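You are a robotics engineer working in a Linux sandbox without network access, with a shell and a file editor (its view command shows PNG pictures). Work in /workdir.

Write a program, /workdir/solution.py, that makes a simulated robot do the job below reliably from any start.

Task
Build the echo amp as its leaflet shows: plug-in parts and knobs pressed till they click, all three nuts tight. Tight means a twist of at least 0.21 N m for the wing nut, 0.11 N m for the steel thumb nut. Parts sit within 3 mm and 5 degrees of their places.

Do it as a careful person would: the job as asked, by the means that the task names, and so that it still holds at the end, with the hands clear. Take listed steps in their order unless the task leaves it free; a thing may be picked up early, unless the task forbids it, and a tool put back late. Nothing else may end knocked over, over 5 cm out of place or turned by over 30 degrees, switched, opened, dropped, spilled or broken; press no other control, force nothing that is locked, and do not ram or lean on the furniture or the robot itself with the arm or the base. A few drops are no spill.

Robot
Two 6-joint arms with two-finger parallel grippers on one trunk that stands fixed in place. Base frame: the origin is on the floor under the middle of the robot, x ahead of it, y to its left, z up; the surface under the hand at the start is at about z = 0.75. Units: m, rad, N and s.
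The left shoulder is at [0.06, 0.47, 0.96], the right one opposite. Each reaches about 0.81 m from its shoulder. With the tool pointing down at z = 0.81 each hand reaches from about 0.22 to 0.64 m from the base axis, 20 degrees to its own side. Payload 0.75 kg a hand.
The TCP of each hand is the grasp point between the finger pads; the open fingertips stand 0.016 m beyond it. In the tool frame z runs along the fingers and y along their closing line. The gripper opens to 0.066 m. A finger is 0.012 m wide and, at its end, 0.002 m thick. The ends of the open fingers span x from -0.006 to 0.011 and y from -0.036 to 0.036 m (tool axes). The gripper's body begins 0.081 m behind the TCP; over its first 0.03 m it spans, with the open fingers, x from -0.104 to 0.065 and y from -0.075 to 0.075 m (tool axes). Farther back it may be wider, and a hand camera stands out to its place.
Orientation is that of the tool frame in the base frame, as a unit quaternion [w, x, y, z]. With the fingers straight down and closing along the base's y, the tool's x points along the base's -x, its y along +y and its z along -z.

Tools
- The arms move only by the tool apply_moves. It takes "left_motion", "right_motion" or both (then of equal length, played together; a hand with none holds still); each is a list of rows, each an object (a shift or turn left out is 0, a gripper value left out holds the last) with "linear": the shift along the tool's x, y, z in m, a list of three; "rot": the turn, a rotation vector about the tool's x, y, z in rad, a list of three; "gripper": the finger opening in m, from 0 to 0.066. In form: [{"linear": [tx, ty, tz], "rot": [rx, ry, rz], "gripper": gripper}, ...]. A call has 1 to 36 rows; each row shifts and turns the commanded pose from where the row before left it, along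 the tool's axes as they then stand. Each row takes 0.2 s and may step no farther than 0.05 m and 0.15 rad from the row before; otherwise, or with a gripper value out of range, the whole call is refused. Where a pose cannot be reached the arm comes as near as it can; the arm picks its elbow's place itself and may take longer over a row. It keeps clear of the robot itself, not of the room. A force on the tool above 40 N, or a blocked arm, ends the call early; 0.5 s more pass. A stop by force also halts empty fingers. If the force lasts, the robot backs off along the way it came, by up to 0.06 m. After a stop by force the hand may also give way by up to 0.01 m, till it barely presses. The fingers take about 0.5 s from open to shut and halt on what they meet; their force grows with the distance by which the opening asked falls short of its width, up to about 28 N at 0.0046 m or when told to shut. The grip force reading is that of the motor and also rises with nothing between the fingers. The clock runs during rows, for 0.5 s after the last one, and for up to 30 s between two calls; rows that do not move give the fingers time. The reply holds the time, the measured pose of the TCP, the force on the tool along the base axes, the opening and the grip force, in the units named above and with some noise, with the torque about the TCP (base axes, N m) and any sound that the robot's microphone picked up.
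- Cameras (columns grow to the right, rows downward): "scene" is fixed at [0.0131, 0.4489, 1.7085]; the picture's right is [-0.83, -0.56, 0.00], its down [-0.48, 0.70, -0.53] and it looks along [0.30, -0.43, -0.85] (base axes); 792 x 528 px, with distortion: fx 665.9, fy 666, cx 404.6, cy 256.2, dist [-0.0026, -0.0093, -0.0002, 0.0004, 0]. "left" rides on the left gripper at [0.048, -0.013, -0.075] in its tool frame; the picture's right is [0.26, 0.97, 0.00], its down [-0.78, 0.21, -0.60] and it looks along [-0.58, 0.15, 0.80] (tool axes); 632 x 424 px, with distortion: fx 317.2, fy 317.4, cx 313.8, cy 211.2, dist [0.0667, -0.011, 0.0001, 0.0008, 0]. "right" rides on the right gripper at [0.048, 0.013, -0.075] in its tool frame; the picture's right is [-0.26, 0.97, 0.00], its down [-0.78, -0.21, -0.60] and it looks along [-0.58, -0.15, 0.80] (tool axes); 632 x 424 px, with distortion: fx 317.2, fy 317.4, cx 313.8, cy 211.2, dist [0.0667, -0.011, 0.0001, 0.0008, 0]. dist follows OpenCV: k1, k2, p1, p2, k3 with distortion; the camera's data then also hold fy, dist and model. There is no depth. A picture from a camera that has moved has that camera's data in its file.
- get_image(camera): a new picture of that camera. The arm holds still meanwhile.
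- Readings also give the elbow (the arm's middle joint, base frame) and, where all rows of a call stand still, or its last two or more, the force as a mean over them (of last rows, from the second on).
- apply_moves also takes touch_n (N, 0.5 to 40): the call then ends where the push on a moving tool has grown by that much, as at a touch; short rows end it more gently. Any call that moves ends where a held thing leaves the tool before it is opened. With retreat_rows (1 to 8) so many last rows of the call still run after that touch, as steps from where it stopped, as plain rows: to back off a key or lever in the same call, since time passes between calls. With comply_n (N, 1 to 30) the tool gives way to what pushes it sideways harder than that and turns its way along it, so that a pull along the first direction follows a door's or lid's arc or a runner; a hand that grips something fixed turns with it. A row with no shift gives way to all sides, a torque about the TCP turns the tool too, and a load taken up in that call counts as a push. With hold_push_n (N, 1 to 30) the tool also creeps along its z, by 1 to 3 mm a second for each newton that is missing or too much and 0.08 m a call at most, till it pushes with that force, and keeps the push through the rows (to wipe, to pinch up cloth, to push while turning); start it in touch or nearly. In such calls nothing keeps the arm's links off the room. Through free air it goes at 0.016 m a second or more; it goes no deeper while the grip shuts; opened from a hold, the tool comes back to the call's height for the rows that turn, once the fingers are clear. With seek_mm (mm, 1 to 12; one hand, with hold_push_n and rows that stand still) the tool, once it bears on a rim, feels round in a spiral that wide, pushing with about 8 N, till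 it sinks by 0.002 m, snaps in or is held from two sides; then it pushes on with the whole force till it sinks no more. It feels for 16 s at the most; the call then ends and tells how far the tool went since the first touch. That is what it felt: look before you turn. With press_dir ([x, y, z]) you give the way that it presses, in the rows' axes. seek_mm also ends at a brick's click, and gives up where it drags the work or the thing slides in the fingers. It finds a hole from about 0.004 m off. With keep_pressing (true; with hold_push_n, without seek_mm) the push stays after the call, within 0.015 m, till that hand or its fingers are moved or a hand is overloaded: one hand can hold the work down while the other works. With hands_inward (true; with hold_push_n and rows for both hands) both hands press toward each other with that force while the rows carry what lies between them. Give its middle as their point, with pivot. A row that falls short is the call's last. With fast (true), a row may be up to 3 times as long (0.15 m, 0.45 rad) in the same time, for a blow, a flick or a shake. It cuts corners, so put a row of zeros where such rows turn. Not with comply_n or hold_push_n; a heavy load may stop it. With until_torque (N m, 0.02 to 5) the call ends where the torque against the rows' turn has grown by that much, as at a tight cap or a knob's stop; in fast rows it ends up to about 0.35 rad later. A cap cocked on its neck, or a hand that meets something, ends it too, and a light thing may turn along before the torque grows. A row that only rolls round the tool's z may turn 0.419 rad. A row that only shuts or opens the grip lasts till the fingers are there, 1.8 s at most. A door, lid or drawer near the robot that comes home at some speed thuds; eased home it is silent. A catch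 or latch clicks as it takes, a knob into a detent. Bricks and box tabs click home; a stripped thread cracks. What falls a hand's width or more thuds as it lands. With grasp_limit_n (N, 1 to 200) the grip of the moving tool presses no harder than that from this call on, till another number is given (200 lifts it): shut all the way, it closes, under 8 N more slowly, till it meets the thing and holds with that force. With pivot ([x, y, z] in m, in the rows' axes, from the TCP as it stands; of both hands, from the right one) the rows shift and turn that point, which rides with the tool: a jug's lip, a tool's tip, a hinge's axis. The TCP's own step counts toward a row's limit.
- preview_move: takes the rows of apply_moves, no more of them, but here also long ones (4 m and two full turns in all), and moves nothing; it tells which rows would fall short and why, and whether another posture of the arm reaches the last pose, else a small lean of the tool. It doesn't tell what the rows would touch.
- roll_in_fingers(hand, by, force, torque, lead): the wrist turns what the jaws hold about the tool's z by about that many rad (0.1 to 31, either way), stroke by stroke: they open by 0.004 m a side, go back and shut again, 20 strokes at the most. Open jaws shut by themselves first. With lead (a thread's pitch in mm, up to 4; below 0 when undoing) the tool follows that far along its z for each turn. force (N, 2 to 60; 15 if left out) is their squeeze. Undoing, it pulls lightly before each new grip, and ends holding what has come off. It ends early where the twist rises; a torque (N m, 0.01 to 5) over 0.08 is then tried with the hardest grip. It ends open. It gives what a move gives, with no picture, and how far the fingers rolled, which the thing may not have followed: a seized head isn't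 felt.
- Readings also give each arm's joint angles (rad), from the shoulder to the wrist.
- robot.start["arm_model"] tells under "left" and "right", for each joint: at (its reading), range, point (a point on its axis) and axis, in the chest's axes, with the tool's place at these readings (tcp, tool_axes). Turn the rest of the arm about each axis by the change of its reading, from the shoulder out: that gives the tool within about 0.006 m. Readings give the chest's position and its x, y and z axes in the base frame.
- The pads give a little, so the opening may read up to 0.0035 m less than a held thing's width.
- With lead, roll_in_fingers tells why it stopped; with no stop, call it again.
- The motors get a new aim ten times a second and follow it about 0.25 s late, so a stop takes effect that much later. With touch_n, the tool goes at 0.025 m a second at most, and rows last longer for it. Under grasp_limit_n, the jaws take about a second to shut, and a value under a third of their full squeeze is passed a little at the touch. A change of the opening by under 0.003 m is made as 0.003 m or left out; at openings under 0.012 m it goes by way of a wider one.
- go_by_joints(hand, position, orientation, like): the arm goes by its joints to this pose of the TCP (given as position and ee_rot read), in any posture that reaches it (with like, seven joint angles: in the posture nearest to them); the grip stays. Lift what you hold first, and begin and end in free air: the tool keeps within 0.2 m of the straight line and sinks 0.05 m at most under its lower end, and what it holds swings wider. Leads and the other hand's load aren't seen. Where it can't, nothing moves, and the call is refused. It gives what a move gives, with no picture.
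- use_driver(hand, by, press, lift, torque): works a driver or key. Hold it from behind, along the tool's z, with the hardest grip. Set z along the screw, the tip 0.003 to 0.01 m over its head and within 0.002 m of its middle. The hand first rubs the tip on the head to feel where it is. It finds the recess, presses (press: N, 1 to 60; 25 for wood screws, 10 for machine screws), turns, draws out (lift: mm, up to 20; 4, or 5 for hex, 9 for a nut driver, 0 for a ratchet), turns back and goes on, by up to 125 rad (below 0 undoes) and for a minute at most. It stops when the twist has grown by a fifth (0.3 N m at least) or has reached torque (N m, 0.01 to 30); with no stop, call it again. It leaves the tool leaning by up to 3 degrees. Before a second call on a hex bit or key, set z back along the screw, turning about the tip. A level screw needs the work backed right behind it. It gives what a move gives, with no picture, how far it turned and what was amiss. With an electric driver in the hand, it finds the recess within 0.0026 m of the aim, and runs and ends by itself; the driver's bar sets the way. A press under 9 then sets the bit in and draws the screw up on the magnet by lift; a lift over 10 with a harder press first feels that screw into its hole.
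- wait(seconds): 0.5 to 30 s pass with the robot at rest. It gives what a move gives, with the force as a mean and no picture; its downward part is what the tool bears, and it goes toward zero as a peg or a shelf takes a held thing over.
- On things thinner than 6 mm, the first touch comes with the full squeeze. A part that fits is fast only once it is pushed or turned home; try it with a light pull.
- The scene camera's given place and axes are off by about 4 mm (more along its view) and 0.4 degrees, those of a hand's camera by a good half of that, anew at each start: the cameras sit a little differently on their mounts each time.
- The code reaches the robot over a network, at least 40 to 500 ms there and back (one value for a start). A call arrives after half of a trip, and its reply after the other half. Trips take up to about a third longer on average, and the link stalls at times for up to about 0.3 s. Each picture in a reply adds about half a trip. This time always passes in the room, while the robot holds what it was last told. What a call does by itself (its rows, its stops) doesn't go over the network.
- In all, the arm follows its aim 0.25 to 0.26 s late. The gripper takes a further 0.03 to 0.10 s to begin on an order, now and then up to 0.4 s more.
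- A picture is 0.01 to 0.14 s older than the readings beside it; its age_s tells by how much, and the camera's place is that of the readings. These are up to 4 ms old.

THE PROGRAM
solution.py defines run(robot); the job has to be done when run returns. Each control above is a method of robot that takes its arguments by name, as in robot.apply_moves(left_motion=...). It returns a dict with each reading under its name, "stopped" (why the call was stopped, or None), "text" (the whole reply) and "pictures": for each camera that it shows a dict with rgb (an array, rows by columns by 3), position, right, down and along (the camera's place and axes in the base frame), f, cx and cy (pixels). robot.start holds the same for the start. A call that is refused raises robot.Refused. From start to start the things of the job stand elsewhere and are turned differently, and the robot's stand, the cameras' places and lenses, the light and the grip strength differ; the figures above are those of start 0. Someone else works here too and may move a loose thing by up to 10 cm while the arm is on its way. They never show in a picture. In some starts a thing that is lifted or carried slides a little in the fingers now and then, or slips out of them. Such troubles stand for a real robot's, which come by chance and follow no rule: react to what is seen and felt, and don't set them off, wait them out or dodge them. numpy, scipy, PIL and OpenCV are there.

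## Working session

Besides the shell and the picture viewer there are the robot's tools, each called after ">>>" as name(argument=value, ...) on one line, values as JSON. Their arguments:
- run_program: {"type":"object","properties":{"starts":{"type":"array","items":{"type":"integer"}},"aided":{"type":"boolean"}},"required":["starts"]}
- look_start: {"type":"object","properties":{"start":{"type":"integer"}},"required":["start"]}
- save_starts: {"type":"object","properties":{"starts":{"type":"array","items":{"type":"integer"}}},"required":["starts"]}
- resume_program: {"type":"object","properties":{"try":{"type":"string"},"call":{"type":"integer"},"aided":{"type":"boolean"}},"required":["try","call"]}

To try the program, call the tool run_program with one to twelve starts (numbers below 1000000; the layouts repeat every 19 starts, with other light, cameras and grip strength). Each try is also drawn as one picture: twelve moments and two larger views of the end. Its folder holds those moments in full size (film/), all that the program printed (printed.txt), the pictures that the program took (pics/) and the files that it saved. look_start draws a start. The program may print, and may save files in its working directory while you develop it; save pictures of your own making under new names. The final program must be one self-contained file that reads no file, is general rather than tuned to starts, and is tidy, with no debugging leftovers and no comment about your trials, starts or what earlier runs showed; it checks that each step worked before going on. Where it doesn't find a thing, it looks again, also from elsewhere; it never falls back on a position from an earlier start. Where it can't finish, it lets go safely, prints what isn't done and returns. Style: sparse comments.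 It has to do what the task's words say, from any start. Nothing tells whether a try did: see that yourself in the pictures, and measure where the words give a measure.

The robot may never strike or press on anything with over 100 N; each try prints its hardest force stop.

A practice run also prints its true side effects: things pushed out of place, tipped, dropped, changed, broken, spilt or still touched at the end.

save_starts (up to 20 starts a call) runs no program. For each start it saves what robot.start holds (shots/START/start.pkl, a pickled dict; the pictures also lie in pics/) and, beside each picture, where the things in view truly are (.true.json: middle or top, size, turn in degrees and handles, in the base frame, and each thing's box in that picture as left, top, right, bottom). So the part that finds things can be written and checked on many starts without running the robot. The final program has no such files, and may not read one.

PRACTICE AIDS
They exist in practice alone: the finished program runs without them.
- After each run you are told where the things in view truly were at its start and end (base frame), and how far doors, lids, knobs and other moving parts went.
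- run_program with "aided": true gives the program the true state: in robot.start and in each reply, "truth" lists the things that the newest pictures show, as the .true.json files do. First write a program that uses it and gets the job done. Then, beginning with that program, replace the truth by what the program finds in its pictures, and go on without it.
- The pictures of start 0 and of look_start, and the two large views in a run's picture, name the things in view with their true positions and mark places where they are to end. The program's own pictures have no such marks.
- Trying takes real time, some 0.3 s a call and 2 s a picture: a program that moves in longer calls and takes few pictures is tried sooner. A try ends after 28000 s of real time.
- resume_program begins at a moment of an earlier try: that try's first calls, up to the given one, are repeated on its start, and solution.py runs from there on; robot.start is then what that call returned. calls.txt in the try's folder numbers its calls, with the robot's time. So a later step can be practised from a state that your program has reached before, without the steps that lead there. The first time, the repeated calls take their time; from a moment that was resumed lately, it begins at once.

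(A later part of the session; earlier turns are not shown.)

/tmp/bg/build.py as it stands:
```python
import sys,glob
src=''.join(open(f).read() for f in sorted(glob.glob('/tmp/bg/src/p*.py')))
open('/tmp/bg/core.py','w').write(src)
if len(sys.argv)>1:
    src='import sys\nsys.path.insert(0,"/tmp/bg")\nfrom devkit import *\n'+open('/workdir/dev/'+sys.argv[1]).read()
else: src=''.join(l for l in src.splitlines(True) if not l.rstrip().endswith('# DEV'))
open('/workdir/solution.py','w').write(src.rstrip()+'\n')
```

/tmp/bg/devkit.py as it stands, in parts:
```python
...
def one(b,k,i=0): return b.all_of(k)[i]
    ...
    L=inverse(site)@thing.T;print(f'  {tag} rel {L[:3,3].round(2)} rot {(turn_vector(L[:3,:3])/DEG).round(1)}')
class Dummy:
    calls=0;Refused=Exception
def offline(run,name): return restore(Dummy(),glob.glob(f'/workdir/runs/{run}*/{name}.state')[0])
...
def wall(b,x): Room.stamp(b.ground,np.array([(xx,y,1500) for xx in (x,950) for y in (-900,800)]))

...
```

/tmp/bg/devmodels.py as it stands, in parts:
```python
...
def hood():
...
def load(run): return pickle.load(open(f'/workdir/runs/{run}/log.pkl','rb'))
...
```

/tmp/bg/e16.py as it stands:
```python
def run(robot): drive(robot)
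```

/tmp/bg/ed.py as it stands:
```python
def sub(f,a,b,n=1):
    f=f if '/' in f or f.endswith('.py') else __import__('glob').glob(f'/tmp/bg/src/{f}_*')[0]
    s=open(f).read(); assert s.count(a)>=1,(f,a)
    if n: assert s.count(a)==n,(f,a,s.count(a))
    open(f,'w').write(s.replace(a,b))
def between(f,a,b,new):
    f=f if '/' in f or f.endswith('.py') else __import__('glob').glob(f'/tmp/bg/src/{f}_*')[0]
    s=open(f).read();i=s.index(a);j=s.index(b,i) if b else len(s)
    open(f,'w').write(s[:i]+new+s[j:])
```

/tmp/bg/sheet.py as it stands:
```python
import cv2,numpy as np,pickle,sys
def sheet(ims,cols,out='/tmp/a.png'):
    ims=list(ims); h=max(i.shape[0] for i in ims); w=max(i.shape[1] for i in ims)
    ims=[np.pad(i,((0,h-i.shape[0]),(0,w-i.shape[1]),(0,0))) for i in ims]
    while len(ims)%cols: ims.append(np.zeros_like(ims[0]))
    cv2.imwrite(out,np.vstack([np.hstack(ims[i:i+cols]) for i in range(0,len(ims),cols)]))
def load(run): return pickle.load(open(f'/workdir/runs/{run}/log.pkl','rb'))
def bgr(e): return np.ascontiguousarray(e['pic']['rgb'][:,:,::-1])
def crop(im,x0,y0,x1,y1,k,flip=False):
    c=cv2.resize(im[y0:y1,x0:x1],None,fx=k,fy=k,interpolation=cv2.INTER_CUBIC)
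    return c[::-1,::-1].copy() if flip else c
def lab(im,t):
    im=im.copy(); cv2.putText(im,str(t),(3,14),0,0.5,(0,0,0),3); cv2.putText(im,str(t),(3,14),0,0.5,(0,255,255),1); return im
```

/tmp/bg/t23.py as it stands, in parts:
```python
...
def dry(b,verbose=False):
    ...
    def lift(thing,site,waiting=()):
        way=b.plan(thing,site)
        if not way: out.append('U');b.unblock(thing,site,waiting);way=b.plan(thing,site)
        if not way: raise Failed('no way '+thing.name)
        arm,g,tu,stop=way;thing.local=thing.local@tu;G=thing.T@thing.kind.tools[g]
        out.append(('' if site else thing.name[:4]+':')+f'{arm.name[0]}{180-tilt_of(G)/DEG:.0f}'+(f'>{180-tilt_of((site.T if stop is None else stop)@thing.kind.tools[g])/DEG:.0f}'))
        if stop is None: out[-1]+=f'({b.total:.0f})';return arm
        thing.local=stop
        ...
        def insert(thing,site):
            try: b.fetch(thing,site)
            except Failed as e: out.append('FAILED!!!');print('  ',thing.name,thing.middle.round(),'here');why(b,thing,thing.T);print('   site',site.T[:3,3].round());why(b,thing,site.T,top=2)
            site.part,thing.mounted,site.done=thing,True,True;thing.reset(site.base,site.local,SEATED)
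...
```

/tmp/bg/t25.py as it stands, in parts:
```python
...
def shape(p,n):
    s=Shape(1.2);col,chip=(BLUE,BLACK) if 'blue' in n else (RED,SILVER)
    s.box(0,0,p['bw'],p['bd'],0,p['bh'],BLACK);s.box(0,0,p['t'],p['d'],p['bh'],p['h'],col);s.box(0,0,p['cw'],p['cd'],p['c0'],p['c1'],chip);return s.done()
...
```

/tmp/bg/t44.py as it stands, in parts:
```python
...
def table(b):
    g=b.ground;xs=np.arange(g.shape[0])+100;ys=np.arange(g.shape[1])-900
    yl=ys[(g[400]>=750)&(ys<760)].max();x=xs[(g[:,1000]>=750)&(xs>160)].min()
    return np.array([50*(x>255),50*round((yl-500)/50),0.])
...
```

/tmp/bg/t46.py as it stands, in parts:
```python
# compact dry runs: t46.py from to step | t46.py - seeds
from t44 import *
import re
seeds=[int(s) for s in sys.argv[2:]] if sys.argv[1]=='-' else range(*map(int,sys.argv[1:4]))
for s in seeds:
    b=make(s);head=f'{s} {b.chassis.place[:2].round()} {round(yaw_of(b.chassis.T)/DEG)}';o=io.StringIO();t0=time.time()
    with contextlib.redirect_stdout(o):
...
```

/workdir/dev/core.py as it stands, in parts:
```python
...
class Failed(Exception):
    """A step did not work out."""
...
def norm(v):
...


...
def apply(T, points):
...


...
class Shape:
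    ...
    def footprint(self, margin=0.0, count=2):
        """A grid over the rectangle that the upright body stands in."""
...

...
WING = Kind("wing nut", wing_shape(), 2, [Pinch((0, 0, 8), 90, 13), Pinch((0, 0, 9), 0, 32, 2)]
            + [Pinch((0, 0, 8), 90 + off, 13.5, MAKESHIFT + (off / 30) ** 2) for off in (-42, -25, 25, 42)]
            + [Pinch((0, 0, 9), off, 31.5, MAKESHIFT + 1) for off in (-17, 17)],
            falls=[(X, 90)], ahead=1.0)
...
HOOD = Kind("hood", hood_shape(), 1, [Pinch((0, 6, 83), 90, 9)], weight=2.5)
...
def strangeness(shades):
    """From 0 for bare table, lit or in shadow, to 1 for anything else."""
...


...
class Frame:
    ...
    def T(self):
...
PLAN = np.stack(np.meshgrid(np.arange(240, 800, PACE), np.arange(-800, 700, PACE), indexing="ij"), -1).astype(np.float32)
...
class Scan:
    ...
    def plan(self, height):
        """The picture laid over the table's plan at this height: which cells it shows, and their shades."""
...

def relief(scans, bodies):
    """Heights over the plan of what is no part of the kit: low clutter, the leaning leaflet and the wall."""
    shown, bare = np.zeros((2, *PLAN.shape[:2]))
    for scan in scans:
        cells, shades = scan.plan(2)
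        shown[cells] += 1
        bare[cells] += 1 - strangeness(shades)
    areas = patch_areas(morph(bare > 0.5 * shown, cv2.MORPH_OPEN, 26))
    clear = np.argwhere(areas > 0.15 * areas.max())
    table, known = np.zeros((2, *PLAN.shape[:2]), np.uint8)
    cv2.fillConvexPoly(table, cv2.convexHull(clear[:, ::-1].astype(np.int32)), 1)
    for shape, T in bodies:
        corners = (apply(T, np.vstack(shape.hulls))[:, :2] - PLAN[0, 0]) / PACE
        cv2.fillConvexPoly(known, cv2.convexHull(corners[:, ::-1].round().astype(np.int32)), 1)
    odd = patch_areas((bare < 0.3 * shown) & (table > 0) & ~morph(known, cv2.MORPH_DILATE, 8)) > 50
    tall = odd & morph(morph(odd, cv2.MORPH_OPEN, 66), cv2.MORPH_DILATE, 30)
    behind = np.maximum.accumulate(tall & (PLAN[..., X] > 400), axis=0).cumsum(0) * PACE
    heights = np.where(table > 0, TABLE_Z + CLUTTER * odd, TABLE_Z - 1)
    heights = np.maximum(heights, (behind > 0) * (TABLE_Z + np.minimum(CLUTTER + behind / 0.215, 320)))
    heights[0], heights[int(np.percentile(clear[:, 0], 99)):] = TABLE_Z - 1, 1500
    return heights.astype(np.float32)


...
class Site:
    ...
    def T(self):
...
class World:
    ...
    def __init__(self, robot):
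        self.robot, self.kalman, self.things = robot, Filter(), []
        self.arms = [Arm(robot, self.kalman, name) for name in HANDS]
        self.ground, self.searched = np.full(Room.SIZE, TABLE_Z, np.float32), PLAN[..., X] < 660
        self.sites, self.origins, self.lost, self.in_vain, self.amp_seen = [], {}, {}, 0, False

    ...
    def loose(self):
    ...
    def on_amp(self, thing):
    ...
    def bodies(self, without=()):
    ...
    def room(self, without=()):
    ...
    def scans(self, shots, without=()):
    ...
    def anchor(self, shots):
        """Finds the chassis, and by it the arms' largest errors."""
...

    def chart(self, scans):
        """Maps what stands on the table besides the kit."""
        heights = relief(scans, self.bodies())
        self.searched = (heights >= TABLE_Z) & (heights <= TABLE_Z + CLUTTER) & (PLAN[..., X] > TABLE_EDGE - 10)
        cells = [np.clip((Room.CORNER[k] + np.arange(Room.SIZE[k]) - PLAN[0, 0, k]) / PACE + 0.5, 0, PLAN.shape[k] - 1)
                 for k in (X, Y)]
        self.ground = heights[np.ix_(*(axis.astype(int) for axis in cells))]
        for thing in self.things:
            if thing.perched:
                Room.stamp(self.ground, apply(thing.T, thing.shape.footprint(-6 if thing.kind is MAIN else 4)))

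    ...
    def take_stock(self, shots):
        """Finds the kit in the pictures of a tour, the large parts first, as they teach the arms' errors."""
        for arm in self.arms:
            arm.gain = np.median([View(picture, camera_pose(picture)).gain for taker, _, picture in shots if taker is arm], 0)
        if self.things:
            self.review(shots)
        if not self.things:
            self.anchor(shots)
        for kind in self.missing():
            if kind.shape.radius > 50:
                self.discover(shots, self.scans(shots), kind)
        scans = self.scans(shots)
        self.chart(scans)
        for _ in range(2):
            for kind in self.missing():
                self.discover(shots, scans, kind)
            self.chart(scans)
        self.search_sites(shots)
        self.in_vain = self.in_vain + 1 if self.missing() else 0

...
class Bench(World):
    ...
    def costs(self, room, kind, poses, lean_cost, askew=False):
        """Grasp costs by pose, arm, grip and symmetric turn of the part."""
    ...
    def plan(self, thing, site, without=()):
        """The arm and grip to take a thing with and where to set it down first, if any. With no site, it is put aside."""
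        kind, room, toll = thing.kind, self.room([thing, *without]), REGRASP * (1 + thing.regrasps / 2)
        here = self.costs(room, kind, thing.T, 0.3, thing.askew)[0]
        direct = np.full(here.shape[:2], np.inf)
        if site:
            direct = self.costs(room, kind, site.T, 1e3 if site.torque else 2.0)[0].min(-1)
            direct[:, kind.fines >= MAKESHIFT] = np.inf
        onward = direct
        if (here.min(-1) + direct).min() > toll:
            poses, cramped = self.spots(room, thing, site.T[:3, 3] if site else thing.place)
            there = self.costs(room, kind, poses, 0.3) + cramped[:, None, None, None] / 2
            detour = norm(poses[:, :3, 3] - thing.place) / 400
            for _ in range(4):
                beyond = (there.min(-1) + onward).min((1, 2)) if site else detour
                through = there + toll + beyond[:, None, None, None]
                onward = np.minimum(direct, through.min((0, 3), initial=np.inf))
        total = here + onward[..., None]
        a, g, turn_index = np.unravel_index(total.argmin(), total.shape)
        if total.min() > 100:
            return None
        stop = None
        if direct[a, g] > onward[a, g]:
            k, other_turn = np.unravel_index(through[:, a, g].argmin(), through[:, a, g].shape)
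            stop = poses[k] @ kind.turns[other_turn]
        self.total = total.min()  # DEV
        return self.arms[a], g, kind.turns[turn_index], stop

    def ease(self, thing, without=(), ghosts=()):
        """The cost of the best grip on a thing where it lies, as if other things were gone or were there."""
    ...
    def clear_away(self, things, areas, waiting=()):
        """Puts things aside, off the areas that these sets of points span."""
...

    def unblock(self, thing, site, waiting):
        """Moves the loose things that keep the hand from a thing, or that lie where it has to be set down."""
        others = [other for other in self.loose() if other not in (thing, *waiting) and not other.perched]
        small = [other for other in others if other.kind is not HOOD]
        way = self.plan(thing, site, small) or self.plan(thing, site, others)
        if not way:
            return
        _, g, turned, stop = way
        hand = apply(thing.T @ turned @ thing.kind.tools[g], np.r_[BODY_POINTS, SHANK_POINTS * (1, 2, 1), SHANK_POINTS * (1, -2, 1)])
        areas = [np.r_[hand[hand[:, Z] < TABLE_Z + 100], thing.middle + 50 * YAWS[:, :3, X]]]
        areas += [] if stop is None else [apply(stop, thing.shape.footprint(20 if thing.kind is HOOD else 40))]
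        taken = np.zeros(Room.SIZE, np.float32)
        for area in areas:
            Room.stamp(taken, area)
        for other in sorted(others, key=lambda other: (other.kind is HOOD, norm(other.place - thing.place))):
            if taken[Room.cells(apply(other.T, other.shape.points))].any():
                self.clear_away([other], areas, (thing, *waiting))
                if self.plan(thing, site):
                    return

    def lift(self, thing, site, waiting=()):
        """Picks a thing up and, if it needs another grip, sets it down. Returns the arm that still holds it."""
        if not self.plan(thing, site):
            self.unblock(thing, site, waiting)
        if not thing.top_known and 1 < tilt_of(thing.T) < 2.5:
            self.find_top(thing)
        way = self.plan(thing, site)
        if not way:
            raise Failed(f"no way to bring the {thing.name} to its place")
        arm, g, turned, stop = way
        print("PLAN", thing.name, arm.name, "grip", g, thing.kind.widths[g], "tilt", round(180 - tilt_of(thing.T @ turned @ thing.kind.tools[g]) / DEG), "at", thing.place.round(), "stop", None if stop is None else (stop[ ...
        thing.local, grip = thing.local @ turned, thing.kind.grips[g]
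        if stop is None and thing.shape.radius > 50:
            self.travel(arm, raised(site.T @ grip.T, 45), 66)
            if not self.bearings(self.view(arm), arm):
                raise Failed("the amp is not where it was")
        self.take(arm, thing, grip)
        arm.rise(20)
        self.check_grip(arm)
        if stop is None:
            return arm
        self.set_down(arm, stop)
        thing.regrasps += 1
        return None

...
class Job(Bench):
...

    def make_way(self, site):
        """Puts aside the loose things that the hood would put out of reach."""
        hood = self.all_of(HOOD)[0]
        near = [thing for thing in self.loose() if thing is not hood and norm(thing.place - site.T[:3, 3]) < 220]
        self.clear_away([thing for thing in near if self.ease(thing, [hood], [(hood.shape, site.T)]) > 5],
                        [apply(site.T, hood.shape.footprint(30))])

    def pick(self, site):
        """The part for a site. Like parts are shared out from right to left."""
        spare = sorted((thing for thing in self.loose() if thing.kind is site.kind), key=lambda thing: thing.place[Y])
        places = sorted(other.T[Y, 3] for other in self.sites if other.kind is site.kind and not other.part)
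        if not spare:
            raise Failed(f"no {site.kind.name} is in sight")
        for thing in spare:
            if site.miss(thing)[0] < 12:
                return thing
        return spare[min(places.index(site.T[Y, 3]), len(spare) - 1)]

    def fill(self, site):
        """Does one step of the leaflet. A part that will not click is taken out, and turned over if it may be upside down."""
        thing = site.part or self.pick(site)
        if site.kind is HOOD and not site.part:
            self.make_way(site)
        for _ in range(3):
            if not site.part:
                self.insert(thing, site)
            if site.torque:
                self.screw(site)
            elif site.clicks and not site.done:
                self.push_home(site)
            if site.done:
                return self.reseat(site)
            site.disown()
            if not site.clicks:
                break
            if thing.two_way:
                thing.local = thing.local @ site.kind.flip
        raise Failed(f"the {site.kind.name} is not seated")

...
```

View /tmp/a.png

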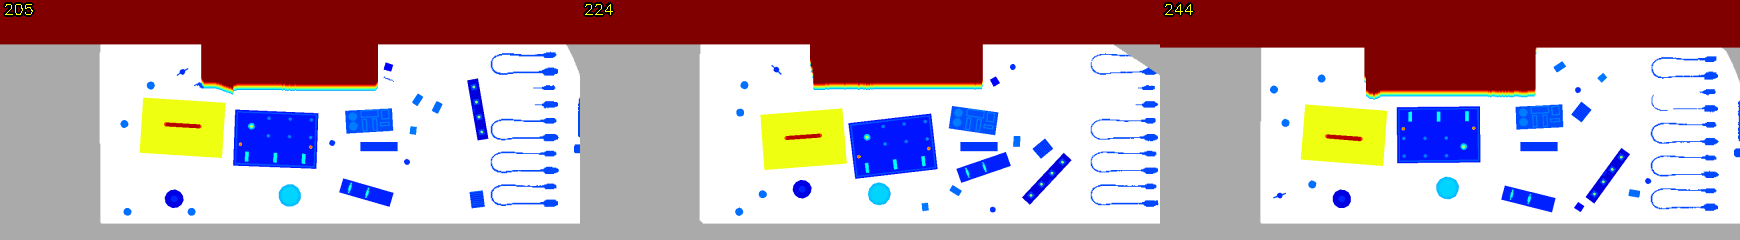

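```bash
cd /workdir/dev; cat > _p.py <<'E'
from ed import *
sub('p7','''def relief(scans, bodies):
    """Heights over the plan of what is no part of the kit: low clutter, the leaning leaflet and the wall."""
    shown, bare = np.zeros((2, *PLAN.shape[:2]))
    for scan in scans:
        cells, shades = scan.plan(2)
        shown[cells] += 1
        bare[cells] += 1 - strangeness(shades)
''','''def tally(scans):
    """For each cell of the plan, how often it shows, and how often as bare table."""
    counts = np.zeros((2, *PLAN.shape[:2]))
    for scan in scans:
        cells, shades = scan.plan(2)
        counts[:, cells] += np.ones(len(shades)), 1 - strangeness(shades)
    return counts


def relief(shown, bare, bodies):
    """Heights over the plan of what is no part of the kit: low clutter, the leaning leaflet and the wall."""
''')
sub('p8','''        heights = relief(scans, self.bodies())
''','''        self.counts = tally(scans) + 0.3 * earlier
        heights = relief(*self.counts, self.bodies())
''')
sub('p8','''    def chart(self, scans):
        """Maps what stands on the table besides the kit."""''','''    def chart(self, scans, earlier):
        """Maps what stands on the table besides the kit. Earlier tours tell about the cells that show badly now."""''')
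sub('p8','''        scans = self.scans(shots)
        self.chart(scans)
''','''        scans, earlier = self.scans(shots), self.counts
        self.chart(scans, earlier)
''')
sub('p8','''            self.chart(scans)
        self.search''','''            self.chart(scans, earlier)
        self.search''')
sub('p8','''self.in_vain, self.amp_seen = [], {}, {}, 0, False''','''self.counts, self.in_vain, self.amp_seen = [], {}, {}, 0, 0, False''')
sub('p8','''        if not self.things:
            self.anchor(shots)
''','''        if not self.things:
            self.anchor(shots)
            self.counts = 0
''')
# make_way moves to the bench
between('pA','    def make_way(self, site):','    def pick(self, site):','')
sub('pA','''            self.make_way(site)
''','''            self.make_way(thing, site.T)
''')
sub('p9','''    def unblock(self, thing, site, waiting):''','''    def make_way(self, hood, T, waiting=()):
        """Puts aside the loose things that the hood would put out of reach at T."""
        near = [thing for thing in self.loose() if thing not in (hood, *waiting) and norm(thing.place - T[:3, 3]) < 220]
        near = [thing for thing in near if self.ease(thing, [hood], [(hood.shape, T)]) > 5 and not thing.perched]
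        self.clear_away([thing for thing in near if not waiting or self.plan(thing, None)],
                        [apply(T, hood.shape.footprint(30))], waiting)

    def unblock(self, thing, site, waiting):''')
sub('p9','''        way = self.plan(thing, site)
        if not way:
            raise Failed(f"no way to bring''','''        way = self.plan(thing, site)
        if way and thing.kind is HOOD and way[-1] is not None and not self.on_amp(thing):
            self.make_way(thing, way[-1], (thing, *waiting))
            way = self.plan(thing, site)
        if not way:
            raise Failed(f"no way to bring''')
sub('p9','''        here = self.costs(room, kind, thing.T, 0.3, thing.askew)[0]
''','''        here = self.costs(room, kind, thing.T, 0.3, thing.askew)[0]
        here = here if np.isfinite(here).any() else self.costs(room, kind, thing.T, 0.3, True)[0]
''')
sub('pA','''        if not spare:
            raise Failed(f"no {site.kind.name} is in sight")''','''        if not spare:
            screens = [thing for thing in self.loose() if thing.kind is HOOD and self.in_vain == 2]
            self.clear_away(screens, [apply(hood.T, hood.shape.footprint(-30)) for hood in screens])
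            raise Failed(f"no {site.kind.name} is in sight")''')
E
python3 _p.py && python3 build.py e16.py; grep -n "between" ed.py; sed -n 1,20p ed.py; grep -n "def footprint" -A8 src/p*.py
python3 - <<'E'
import re
s=open('/workdir/dev/t23.py').read()
s=s.replace("""        if not way: raise Failed('no way '+thing.name)
""","""        if way and thing.kind is HOOD and way[-1] is not None: b.make_way(thing,way[-1],(thing,*waiting));way=b.plan(thing,site)
        if not way: raise Failed('no way '+thing.name)
""")
open('/workdir/dev/t23.py','w').write(s)
s=open('/workdir/dev/devkit.py').read()
s=s.replace("class Dummy:","World.counts=0\nclass Dummy:")
open('/workdir/dev/devkit.py','w').write(s)
E
export OMP_NUM_THREADS=1; python3 t46.py - 224 244 212; tail -n1 /tmp/dry224.txt /tmp/dry244.txt /tmp/dry212.txt | cut -c1-400
cat > /tmp/q.py <<'E'
import sys;sys.path.insert(0,'/workdir/dev')
from t23 import *
b=offline('065_start225','s1_0')
for t in b.things: t.top_known=True
dry(b)
E
python3 /tmp/q.py | grep -v =====
```

```text
6:def between(f,a,b,new):
def sub(f,a,b,n=1):
    f=f if '/' in f or f.endswith('.py') else __import__('glob').glob(f'/workdir/dev/src/{f}_*')[0]
    s=open(f).read(); assert s.count(a)>=1,(f,a)
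    if n: assert s.count(a)==n,(f,a,s.count(a))
    open(f,'w').write(s.replace(a,b))
def between(f,a,b,new):
    f=f if '/' in f or f.endswith('.py') else __import__('glob').glob(f'/workdir/dev/src/{f}_*')[0]
    s=open(f).read();i=s.index(a);j=s.index(b,i) if b else len(s)
    open(f,'w').write(s[:i]+new+s[j:])
src/p1_geom.py:213:    def footprint(self, margin=0.0, count=2):
src/p1_geom.py-214-        """A grid over the rectangle that the upright body stands in."""
src/p1_geom.py-215-        xs, ys = (np.linspace(self.low[k] - margin, self.high[k] + margin, count) for k in (X, Y))
src/p1_geom.py-216-        return np.array([(x, y, 0) for x in xs for y in ys])
src/p1_geom.py-217-
src/p1_geom.py-218-    def outline(self, eye):
src/p1_geom.py-219-        """Edge points and their tangents, with the drums' silhouettes as seen from eye."""
src/p1_geom.py-220-        rows = [self.edges]
src/p1_geom.py-221-        to_eye = eye[:2] - self.drums[:, :2]
224 [434. -83.] -83 berth 16.0 7.8 HOOD  
244 [462.   3.] 91 berth 15.3 11.8   
212 [521.  57.] -97 berth 22.4 18.7   
==> /tmp/dry224.txt <==
    wing:l24>24 hood:l0>0 ring:r0>0 haul0.0 |ring r8>8(1) |clam l0>0(0) |wing l0>0(0) |tone r0>0(0) |main r0>0(0) |fuse r32>32 r40>50 r0>0(0) |rela r0>0(0) |capa r40>50 r0>0(0) |capa r40>50 r0>0(0) |heat r40>50 r0>0(0) |blue r0>0(0) |red  r0>0(0) |hood l0>0(0) |thum r16>16 l16>16 l0>0(0) |thum r24>24 r0>0(0) |knob l0>0(0) |knob l0>0(0) |knob l0>0(0) |knob l8>8(1)

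==> /tmp/dry244.txt <==
    ring:r0>0 haul2.9 |ring r0>0(0) |clam l0>0(0) |wing l0>0(1) |tone r0>0(0) |main r8>8(7) |fuse r0>0 r40>50 r8>8(1) |rela r16>16 r8>8(1) |capa r0>0 r40>50 r0>0(0) |capa r30>0 r40>50 r0>0(0) |heat r40>50 r0>0(0) |blue r0>0(0) |red  r0>0(0) |hood l0>0(0) |thum r0>0(0) |thum r8>8 l8>8 l0>0(0) |knob l8>8(1) |knob l0>0(1) |knob l0>0(0) |knob l0>0(0)

==> /tmp/dry212.txt <==
    ring:l0>0 haul0.2 |ring l0>0(0) |clam l0>0(0) |wing l0>0(4) |tone r0>0 r8>8(1) |main r8>8(5) |fuse r40>50 r0>0(0) |rela r0>0(0) |capa r0>0 r40>50 l0>0(0) |capa r0>0 r40>50 l0>0(0) |heat r48>42 r8>8(1) |blue l16>16(3) |red  r0>0(1) |hood l0>0(0) |thum r8>8 l0>0(4) |thum r0>0(0) |knob l0>0(0) |knob l8>8(1) |knob l24>24 l0>0(0) |knob l24>24 l0>0(0)

   berth [-110.    0.    0.] 22.8 ['ring transformer', 'capacitor']
   berth [0. 0. 0.] 21.9 []
    ring:l8>8 capa:r0>0 haul0.2 |ring l0>0 r8>8(1) |clam l0>0 r0>0(0) |wing l32>32 r0>0(0) |tone r4>0(0) |main r8>8(7) |fuse r40>40 r40>50 r0>0(0) |rela r0>0(0) |capa r0>0 r40>50 r0>0(0) |capa r40>50 r0>0(0) |heat r0>0 r40>50 r0>0(0) |blue r0>0(0) |red  r1>0(0) |hood l16>16(3) |thum r0>0(0) |thum r0>0(0) |knob l0>0 r0>0(1) |knob l0>0 r0>0(1) |knob l16>16(3) |knob l8>8(1)
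```

```bash
cd /workdir/dev; cat t48.py; cat > /tmp/q.py <<'E'
import sys;sys.path.insert(0,'/workdir/dev')
from devkit import *
def shots_of(b,run,n):
    start,log=pickle.load(open(glob.glob(f'/workdir/runs/{run}*/tour{n}.pkl')[0],'rb'))
    un=lambda p:dict(p,rgb=cv2.imdecode(p['rgb'],1))
    return [([a for a in b.arms if a.name==r['hand']][0],dict(r['reply'],text='',pictures={}),un(r['pic'])) for r in log]
b=offline('065_start225','s1_0');c=tally(b.scans(shots_of(b,'065_start225',1)))
b=offline('065_start225','f1');b.counts=c
b.take_stock(shots_of(b,'065_start225',2))
m=b.room().maps[0][100:650,300:1500];g=b.ground[100:650,300:1500]
im=np.zeros(m.shape+(3,),np.uint8);im[...,1]=np.clip((m-750)*4+60*(m>750),0,255);im[...,2]=np.clip((g-750)*4+90*(g>750),0,255);im[...,0]=80*(g<750)
cv2.imwrite('/tmp/a.png',im[::-1,::-1])
w=one(b,WING);print(' ease',b.ease(w),b.ease(w,[one(b,HOOD)]))
E
python3 /tmp/q.py
```

```text
# t48.py run state tour kind : offline take_stock after losing a kind
from devkit import *
def shots_of(b,run,tour):
    start,log=pickle.load(open(glob.glob(f'/workdir/runs/{run}/tour{tour}.pkl')[0],'rb'))
    return [(b.arms[e['hand']=='right'],dict(e['reply'],text=''),dict(e['pic'],rgb=cv2.imdecode(e['pic']['rgb'],1))) for e in log]
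if __name__=='__main__':
    run,state,tour,kind=sys.argv[1:5];kind=KINDS[kind];b=offline(run,state)
    for a in b.arms: a.held=None
    for x in b.all_of(kind):
        if not x.mounted: b.forget(x)
    b.take_stock(shots_of(b,run,tour));print()
    for x in b.all_of(kind): print(x.middle.round(1),round(tilt_of(x.T)/DEG,1),x.askew)
   unconfirmed chassis [False, False]
   unconfirmed hood [False, False, False, False]
   unconfirmed capacitor [False, False, False]
   unconfirmed knob [False, False, False, False]
|hood 1.53* 0.27 0.23|capa 1.36* 0.65 0.60 0.58 0.39|knob 1.59* 1.52* 0.85 0.84 0.56 0.52 0.39 ease 10.224758813809476 7.90533553673603
```

View /tmp/a.png

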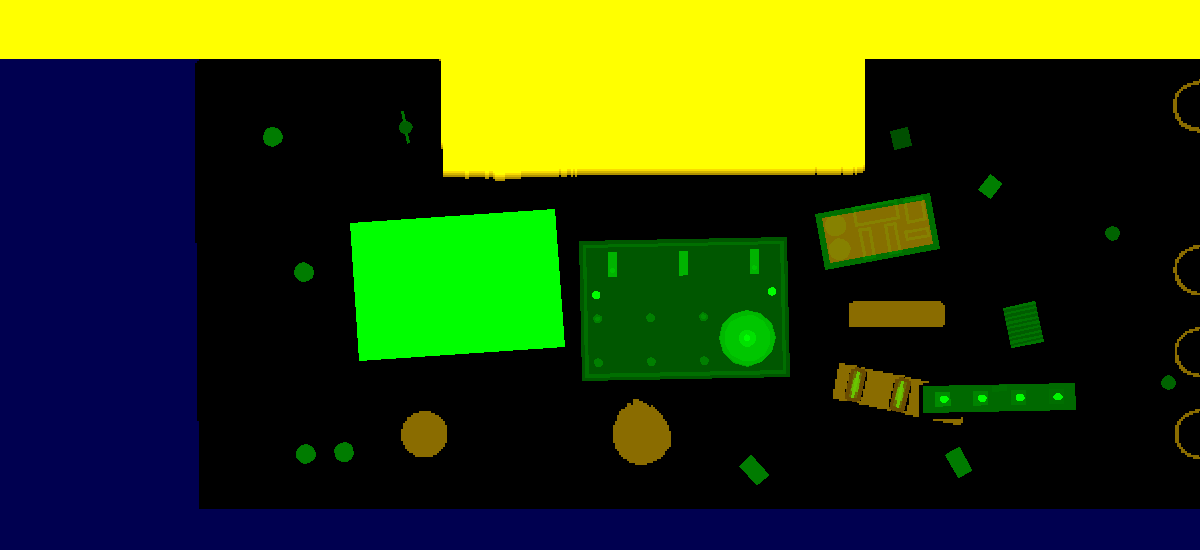

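```bash
cd /workdir/dev; sed -i "s/'065_start225',2))/'065_start225',3))/; s/'065_start225',1))/'065_start225',2))/" /tmp/q.py; python3 /tmp/q.py; for s in 210 211 212 218 227; do echo "== $s"; grep -n -B7 -A3 "^FAIL" ../runs/065_start$s/log.txt | cut -c1-200; done
```

```text
|knob 1.51* 0.84 0.77 0.54 0.42 0.34 ease inf 10.224139419659206
== 210
38-   left True [0.68 0.05]
39-SAVED s3_0 call 202 t 300.4
40-===== 3 clamp disc
41-PLAN clamp disc left grip 0 16 tilt 0 at [320. 275. 750.] stop None 0.0
42-  v18 l|clamp 0.56/60 9.3 10.7
43-   slid 9.5 15.6
44-
45:FAIL Failed('the clamp disc is not in the fingers as it was') check_grip:1969 < lift:2166 < fetch:2177 < insert:2239 < fill:2438 < work:2470
46-SAVED f1 call 217 t 316.9
47-Setback: the clamp disc is not in the fingers as it was.
48-|clam 1.68* 0.74 0.62 0.44SAVED s3_1 call 283 t 423.9
--
353-   stroke 0 [0.5 4.8] 0.1 [-7. -1. -7. -2.  1. -5. -5.] 0.0 T z820.0 y119
354-  v166 r|hood 0.97/143 0.4 0.0|tone  0.90/43 0.1 0.0|thumb 0.81/67 0.7 0.1
355-   stroke 1 [0.3 4.8] 0.1 [-3. -6. -5. -2. -7. -9. -8.] 0.0 T z820.0 y-61
356-  v167 r|hood 0.99/144 0.2 0.1|tone  0.83/40 0.1 0.0|thumb 0.85/70 0.5 0.1
357-   stroke 2 [0.2 4.7] 0.042 [3. 3. 5. 3. 4. 2. 3.] 0.0 T z820.0 y117
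358-  v168 r|hood NO 0.40/101 0.0 0.0|chass NO 0.52/15 0.0 0.0|tone  NO 0.37/19 0.0 0.0|thumb NO 0.43/34 0.0 0.0
359-
360:FAIL Failed('the amp is not where it was') screw:2328 < fill:2440 < work:2470
361-SAVED f2 call 1490 t 2213.3
362-Setback: the amp is not where it was.
363-SAVED s16_2 call 1557 t 2320.2
== 211
258-  v117 r|main  0.80/447 0.2 0.0|chass 0.77/119 0.2 0.0|red m 0.87/138 0.2 0.1
259-   left True [0.18 0.02]
260-SAVED s14_0 call 959 t 1457.1
261-===== 14 hood
262-PLAN hood left grip 0 9 tilt 0 at [453. 416. 750.] stop None 0.0
263-  v118 l|main  0.78/453 1.0 0.1|chass 0.80/192 0.3 0.0|tone  0.79/297 0.2 0.0
264-
265:FAIL Failed('the grip missed the hood') take:1956 < lift:2164 < fetch:2177 < insert:2239 < fill:2438 < work:2470
266-SAVED f1 call 973 t 1487.7
267-Setback: the grip missed the hood.
268-   unconfirmed hood [False, False, False, False]
== 212
22-   haul left [-3. -5.  0.] [-0.2  0.1 -0.1] 7.8
23-  v12 l|chass 0.93/581 0.4 0.1
24-   berth [0. 0. 0.] 4.3 []
25-SAVED s2_0 call 166 t 232.9
26-===== 2 ring transformer
27-PLAN ring transformer left grip 0 56 tilt 0 at [352. 349. 750.] stop None 0.0
28-
29:FAIL Failed('the ring transformer is not where it was') lose:1610 < check:1941 < take:1944 < lift:2164 < fetch:2177 < insert:2239 < fill:2438 < work:2470
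30-SAVED f1 call 169 t 240.9
31-Setback: the ring transformer is not where it was.
32-|ring 1.44* 0.59 0.04
== 218
== 227
421-   press 7 [ 0.4 -0.3 16.6] -0.9 heard: snap
422-   seat [0.8  0.07]
423-  v200 l|hood 0.91/223 0.1 0.1|chass 1.00/33 0.1 0.0|thumb 0.65/15 0.1 0.0|thumb 0.89/31 0.2 0.0|knob 0.94/114 0.5 0.1|knob 0.68/32 0.2 0.0|knob 0.93/116 0.2 0.0
424-   left True [0.19 0.  ]
425-SAVED s20_0 call 1684 t 2586.5
426-===== 20 knob
427-
428:FAIL Failed('no knob is in sight') pick:2425 < fill:2433 < work:2470
429-SAVED f1 call 1684 t 2586.5
430-Setback: no knob is in sight.
431-|knob 1.46* 0.65 0.65SAVED s20_1 call 1750 t 2690.0
```

View /tmp/a.png

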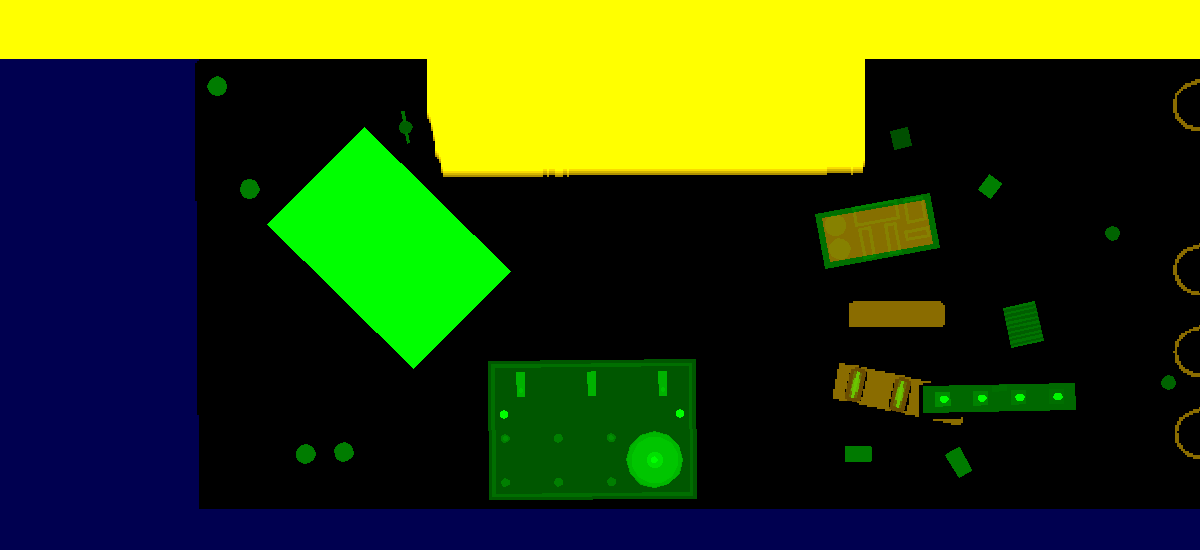

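```bash
cd /workdir/dev; sed -n 340,385p ../runs/065_start210/log.txt | cut -c1-200; sed -n 262,280p ../runs/065_start211/log.txt | cut -c1-200; python3 show.py 065_start210 f 166 167 168 169
```

```text
   stroke 13 [0.2 0.2] 0.076 [ 9. 14. 14. 10. 10. 10.] 0.73 T z816.0 y-47
  v159 l|hood 0.95/277 0.6 0.1|chass 0.93/43 0.3 0.0|thumb 0.79/56 0.1 0.0
  v160 l|hood 0.94/83 0.2 0.0|thumb 0.76/54 0.4 0.0
   stroke 14 [0.2 0.2] 0.076 [12. 14. 19.  4.  6. 11.] 1.12 T z816.0 y-49
SAVED s16_1 call 1414 t 2106.4
===== 16 thumb nut
PLAN thumb nut right grip 0 14 tilt 0 at [ 280. -419.  750.] stop None 0.0
  v161 r|thumb 0.92/33 1.3 2.0
  v162 r|hood 0.97/118 0.7 0.0|chass 0.82/29 0.2 0.0|thumb 0.84/32 0.1 0.4
  v163 r|hood 0.97/66 0.2 0.0|chass NO 0.61/14 0.0 0.0|thumb 0.85/35 0.0 0.1
   enter 0 1 [ 0.57 13.31] [1.6  6.42] [0. 0. 0.] [0.7 3.1 4.3]
  v164 r|hood 0.93/72 0.3 0.2|thumb 0.85/68 0.5 0.1
  v165 r|hood 0.99/120 0.9 0.1|tone  0.96/23 0.1 0.0|thumb 0.78/63 0.8 0.1
   stroke 0 [0.5 4.8] 0.1 [-7. -1. -7. -2.  1. -5. -5.] 0.0 T z820.0 y119
  v166 r|hood 0.97/143 0.4 0.0|tone  0.90/43 0.1 0.0|thumb 0.81/67 0.7 0.1
   stroke 1 [0.3 4.8] 0.1 [-3. -6. -5. -2. -7. -9. -8.] 0.0 T z820.0 y-61
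  v167 r|hood 0.99/144 0.2 0.1|tone  0.83/40 0.1 0.0|thumb 0.85/70 0.5 0.1
   stroke 2 [0.2 4.7] 0.042 [3. 3. 5. 3. 4. 2. 3.] 0.0 T z820.0 y117
  v168 r|hood NO 0.40/101 0.0 0.0|chass NO 0.52/15 0.0 0.0|tone  NO 0.37/19 0.0 0.0|thumb NO 0.43/34 0.0 0.0

FAIL Failed('the amp is not where it was') screw:2328 < fill:2440 < work:2470
SAVED f2 call 1490 t 2213.3
Setback: the amp is not where it was.
SAVED s16_2 call 1557 t 2320.2
===== 16 thumb nut
  v169 r|hood 0.99/211 0.7 0.1|chass NO 0.05/1 0.0 0.0|tone  0.79/42 0.0 0.0|thumb 0.83/63 0.2 0.0
  v170 r|hood 0.91/79 0.3 0.3|thumb 0.85/69 0.5 0.1
  v171 r|hood 0.96/160 7.0 0.3|chass 1.00/29 0.4 0.0|tone  0.75/53 0.4 0.1|thumb 0.86/72 0.3 0.0
   stroke 0 [0.3 3.2] 0.1 [-5. -2. -2. -0. -0. -8.  1.] 0.0 T z819.0 y-166
  v172 r|hood 0.77/129 5.7 0.4|tone  0.84/59 0.1 0.1|thumb 0.86/72 0.6 0.0
   stroke 1 [0.2 3.3] 0.1 [-3. -1. -3. -3. -0. -5. -3.] 0.0 T z819.0 y65
  v173 r|hood 0.61/102 2.6 0.4|chass NO 0.33/11 0.0 0.0|tone  0.58/42 0.6 0.2|thumb NO 0.43/36 0.0 0.0
   stroke 2 [0.  2.8] 0.074 [ 1.  3.  1. -3. -0. -1.  4.] 0.0 T z818.0 y-65
  v174 r|hood 0.99/156 2.7 0.1|tone  0.84/47 0.3 0.0|thumb 0.83/69 0.5 0.1
   stroke 3 [0.3 2.7] 0.076 [ 0.  3. -4. -1. -1.  6. -3.] 0.0 T z818.0 y112
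  v175 r|hood 0.98/160 0.4 0.1|tone  0.75/39 0.2 0.0|thumb 0.82/68 0.4 0.1
   stroke 4 [0.2 2.4] 0.076 [ 0.  4.  3.  1.  5. -2. -0.] 0.0 T z818.0 y-69
  v176 r|hood 0.99/163 6.0 0.4|chass 0.92/33 0.5 0.1|tone  0.69/47 0.4 0.1|thumb 0.84/70 0.5 0.1
   stroke 5 [0.4 1.8] 0.08 [ 4. -1.  5.  2.  5.  4. -3.] 0.0 T z817.0 y141
  v177 r|hood 0.91/83 0.5 0.0|thumb 0.89/70 0.5 0.1
  v178 r|hood 0.98/158 5.8 0.4|chass 1.00/35 0.5 0.1|tone  0.74/48 0.3 0.1|thumb 0.92/76 0.3 0.1
   stroke 6 [0.4 1.1] 0.084 [ 2. -2. -0.  2. -1.  3.  4.] 0.0 T z817.0 y-2
  v179 r|hood 0.89/78 0.7 0.2|thumb 0.87/63 0.4 0.1
  v180 r|hood 0.98/158 4.1 0.6|chass 1.00/35 0.5 0.1|tone  0.63/43 0.4 0.1|thumb 0.85/64 0.3 0.0
   stroke 7 [0.4 0.6] 0.084 [ 2. -2. -4.  1. -3.  2.  3.] 0.0 T z817.0 y-141
  v181 r|hood 0.98/116 0.4 0.2|tone  NO 0.89/8 0.0 0.0|thumb 0.84/61 0.4 0.1
PLAN hood left grip 0 9 tilt 0 at [453. 416. 750.] stop None 0.0
  v118 l|main  0.78/453 1.0 0.1|chass 0.80/192 0.3 0.0|tone  0.79/297 0.2 0.0

FAIL Failed('the grip missed the hood') take:1956 < lift:2164 < fetch:2177 < insert:2239 < fill:2438 < work:2470
SAVED f1 call 973 t 1487.7
Setback: the grip missed the hood.
   unconfirmed hood [False, False, False, False]
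|hood 1.55* 0.40 0.30SAVED s14_1 call 1038 t 1596.3
===== 14 hood
PLAN hood left grip 0 9 tilt 0 at [463. 352. 750.] stop None 0.0
  v119 l|main  0.80/487 0.2 0.0|chass 0.76/189 0.2 0.0|tone  0.77/273 0.2 0.0
  v120 l|hood 0.95/69 1.8 0.5
  v121 l|hood 0.93/68 0.1 0.1
  v122 l|hood 0.95/71 0.0 0.0
   enter 0 1 [ 0.72 18.55] [ 1.48 10.55] [0. 0. 0.] [ 0.4 -0.1  0.9]
   press 3 [-3.6  5.6  5.1] -0.2 
   seat [ 1.85 -0.54]
  v123 l|tone  0.72/26 0.9 0.3|hood 1.00/136 0.8 0.3
   left True [ 1.62 -0.05]
```

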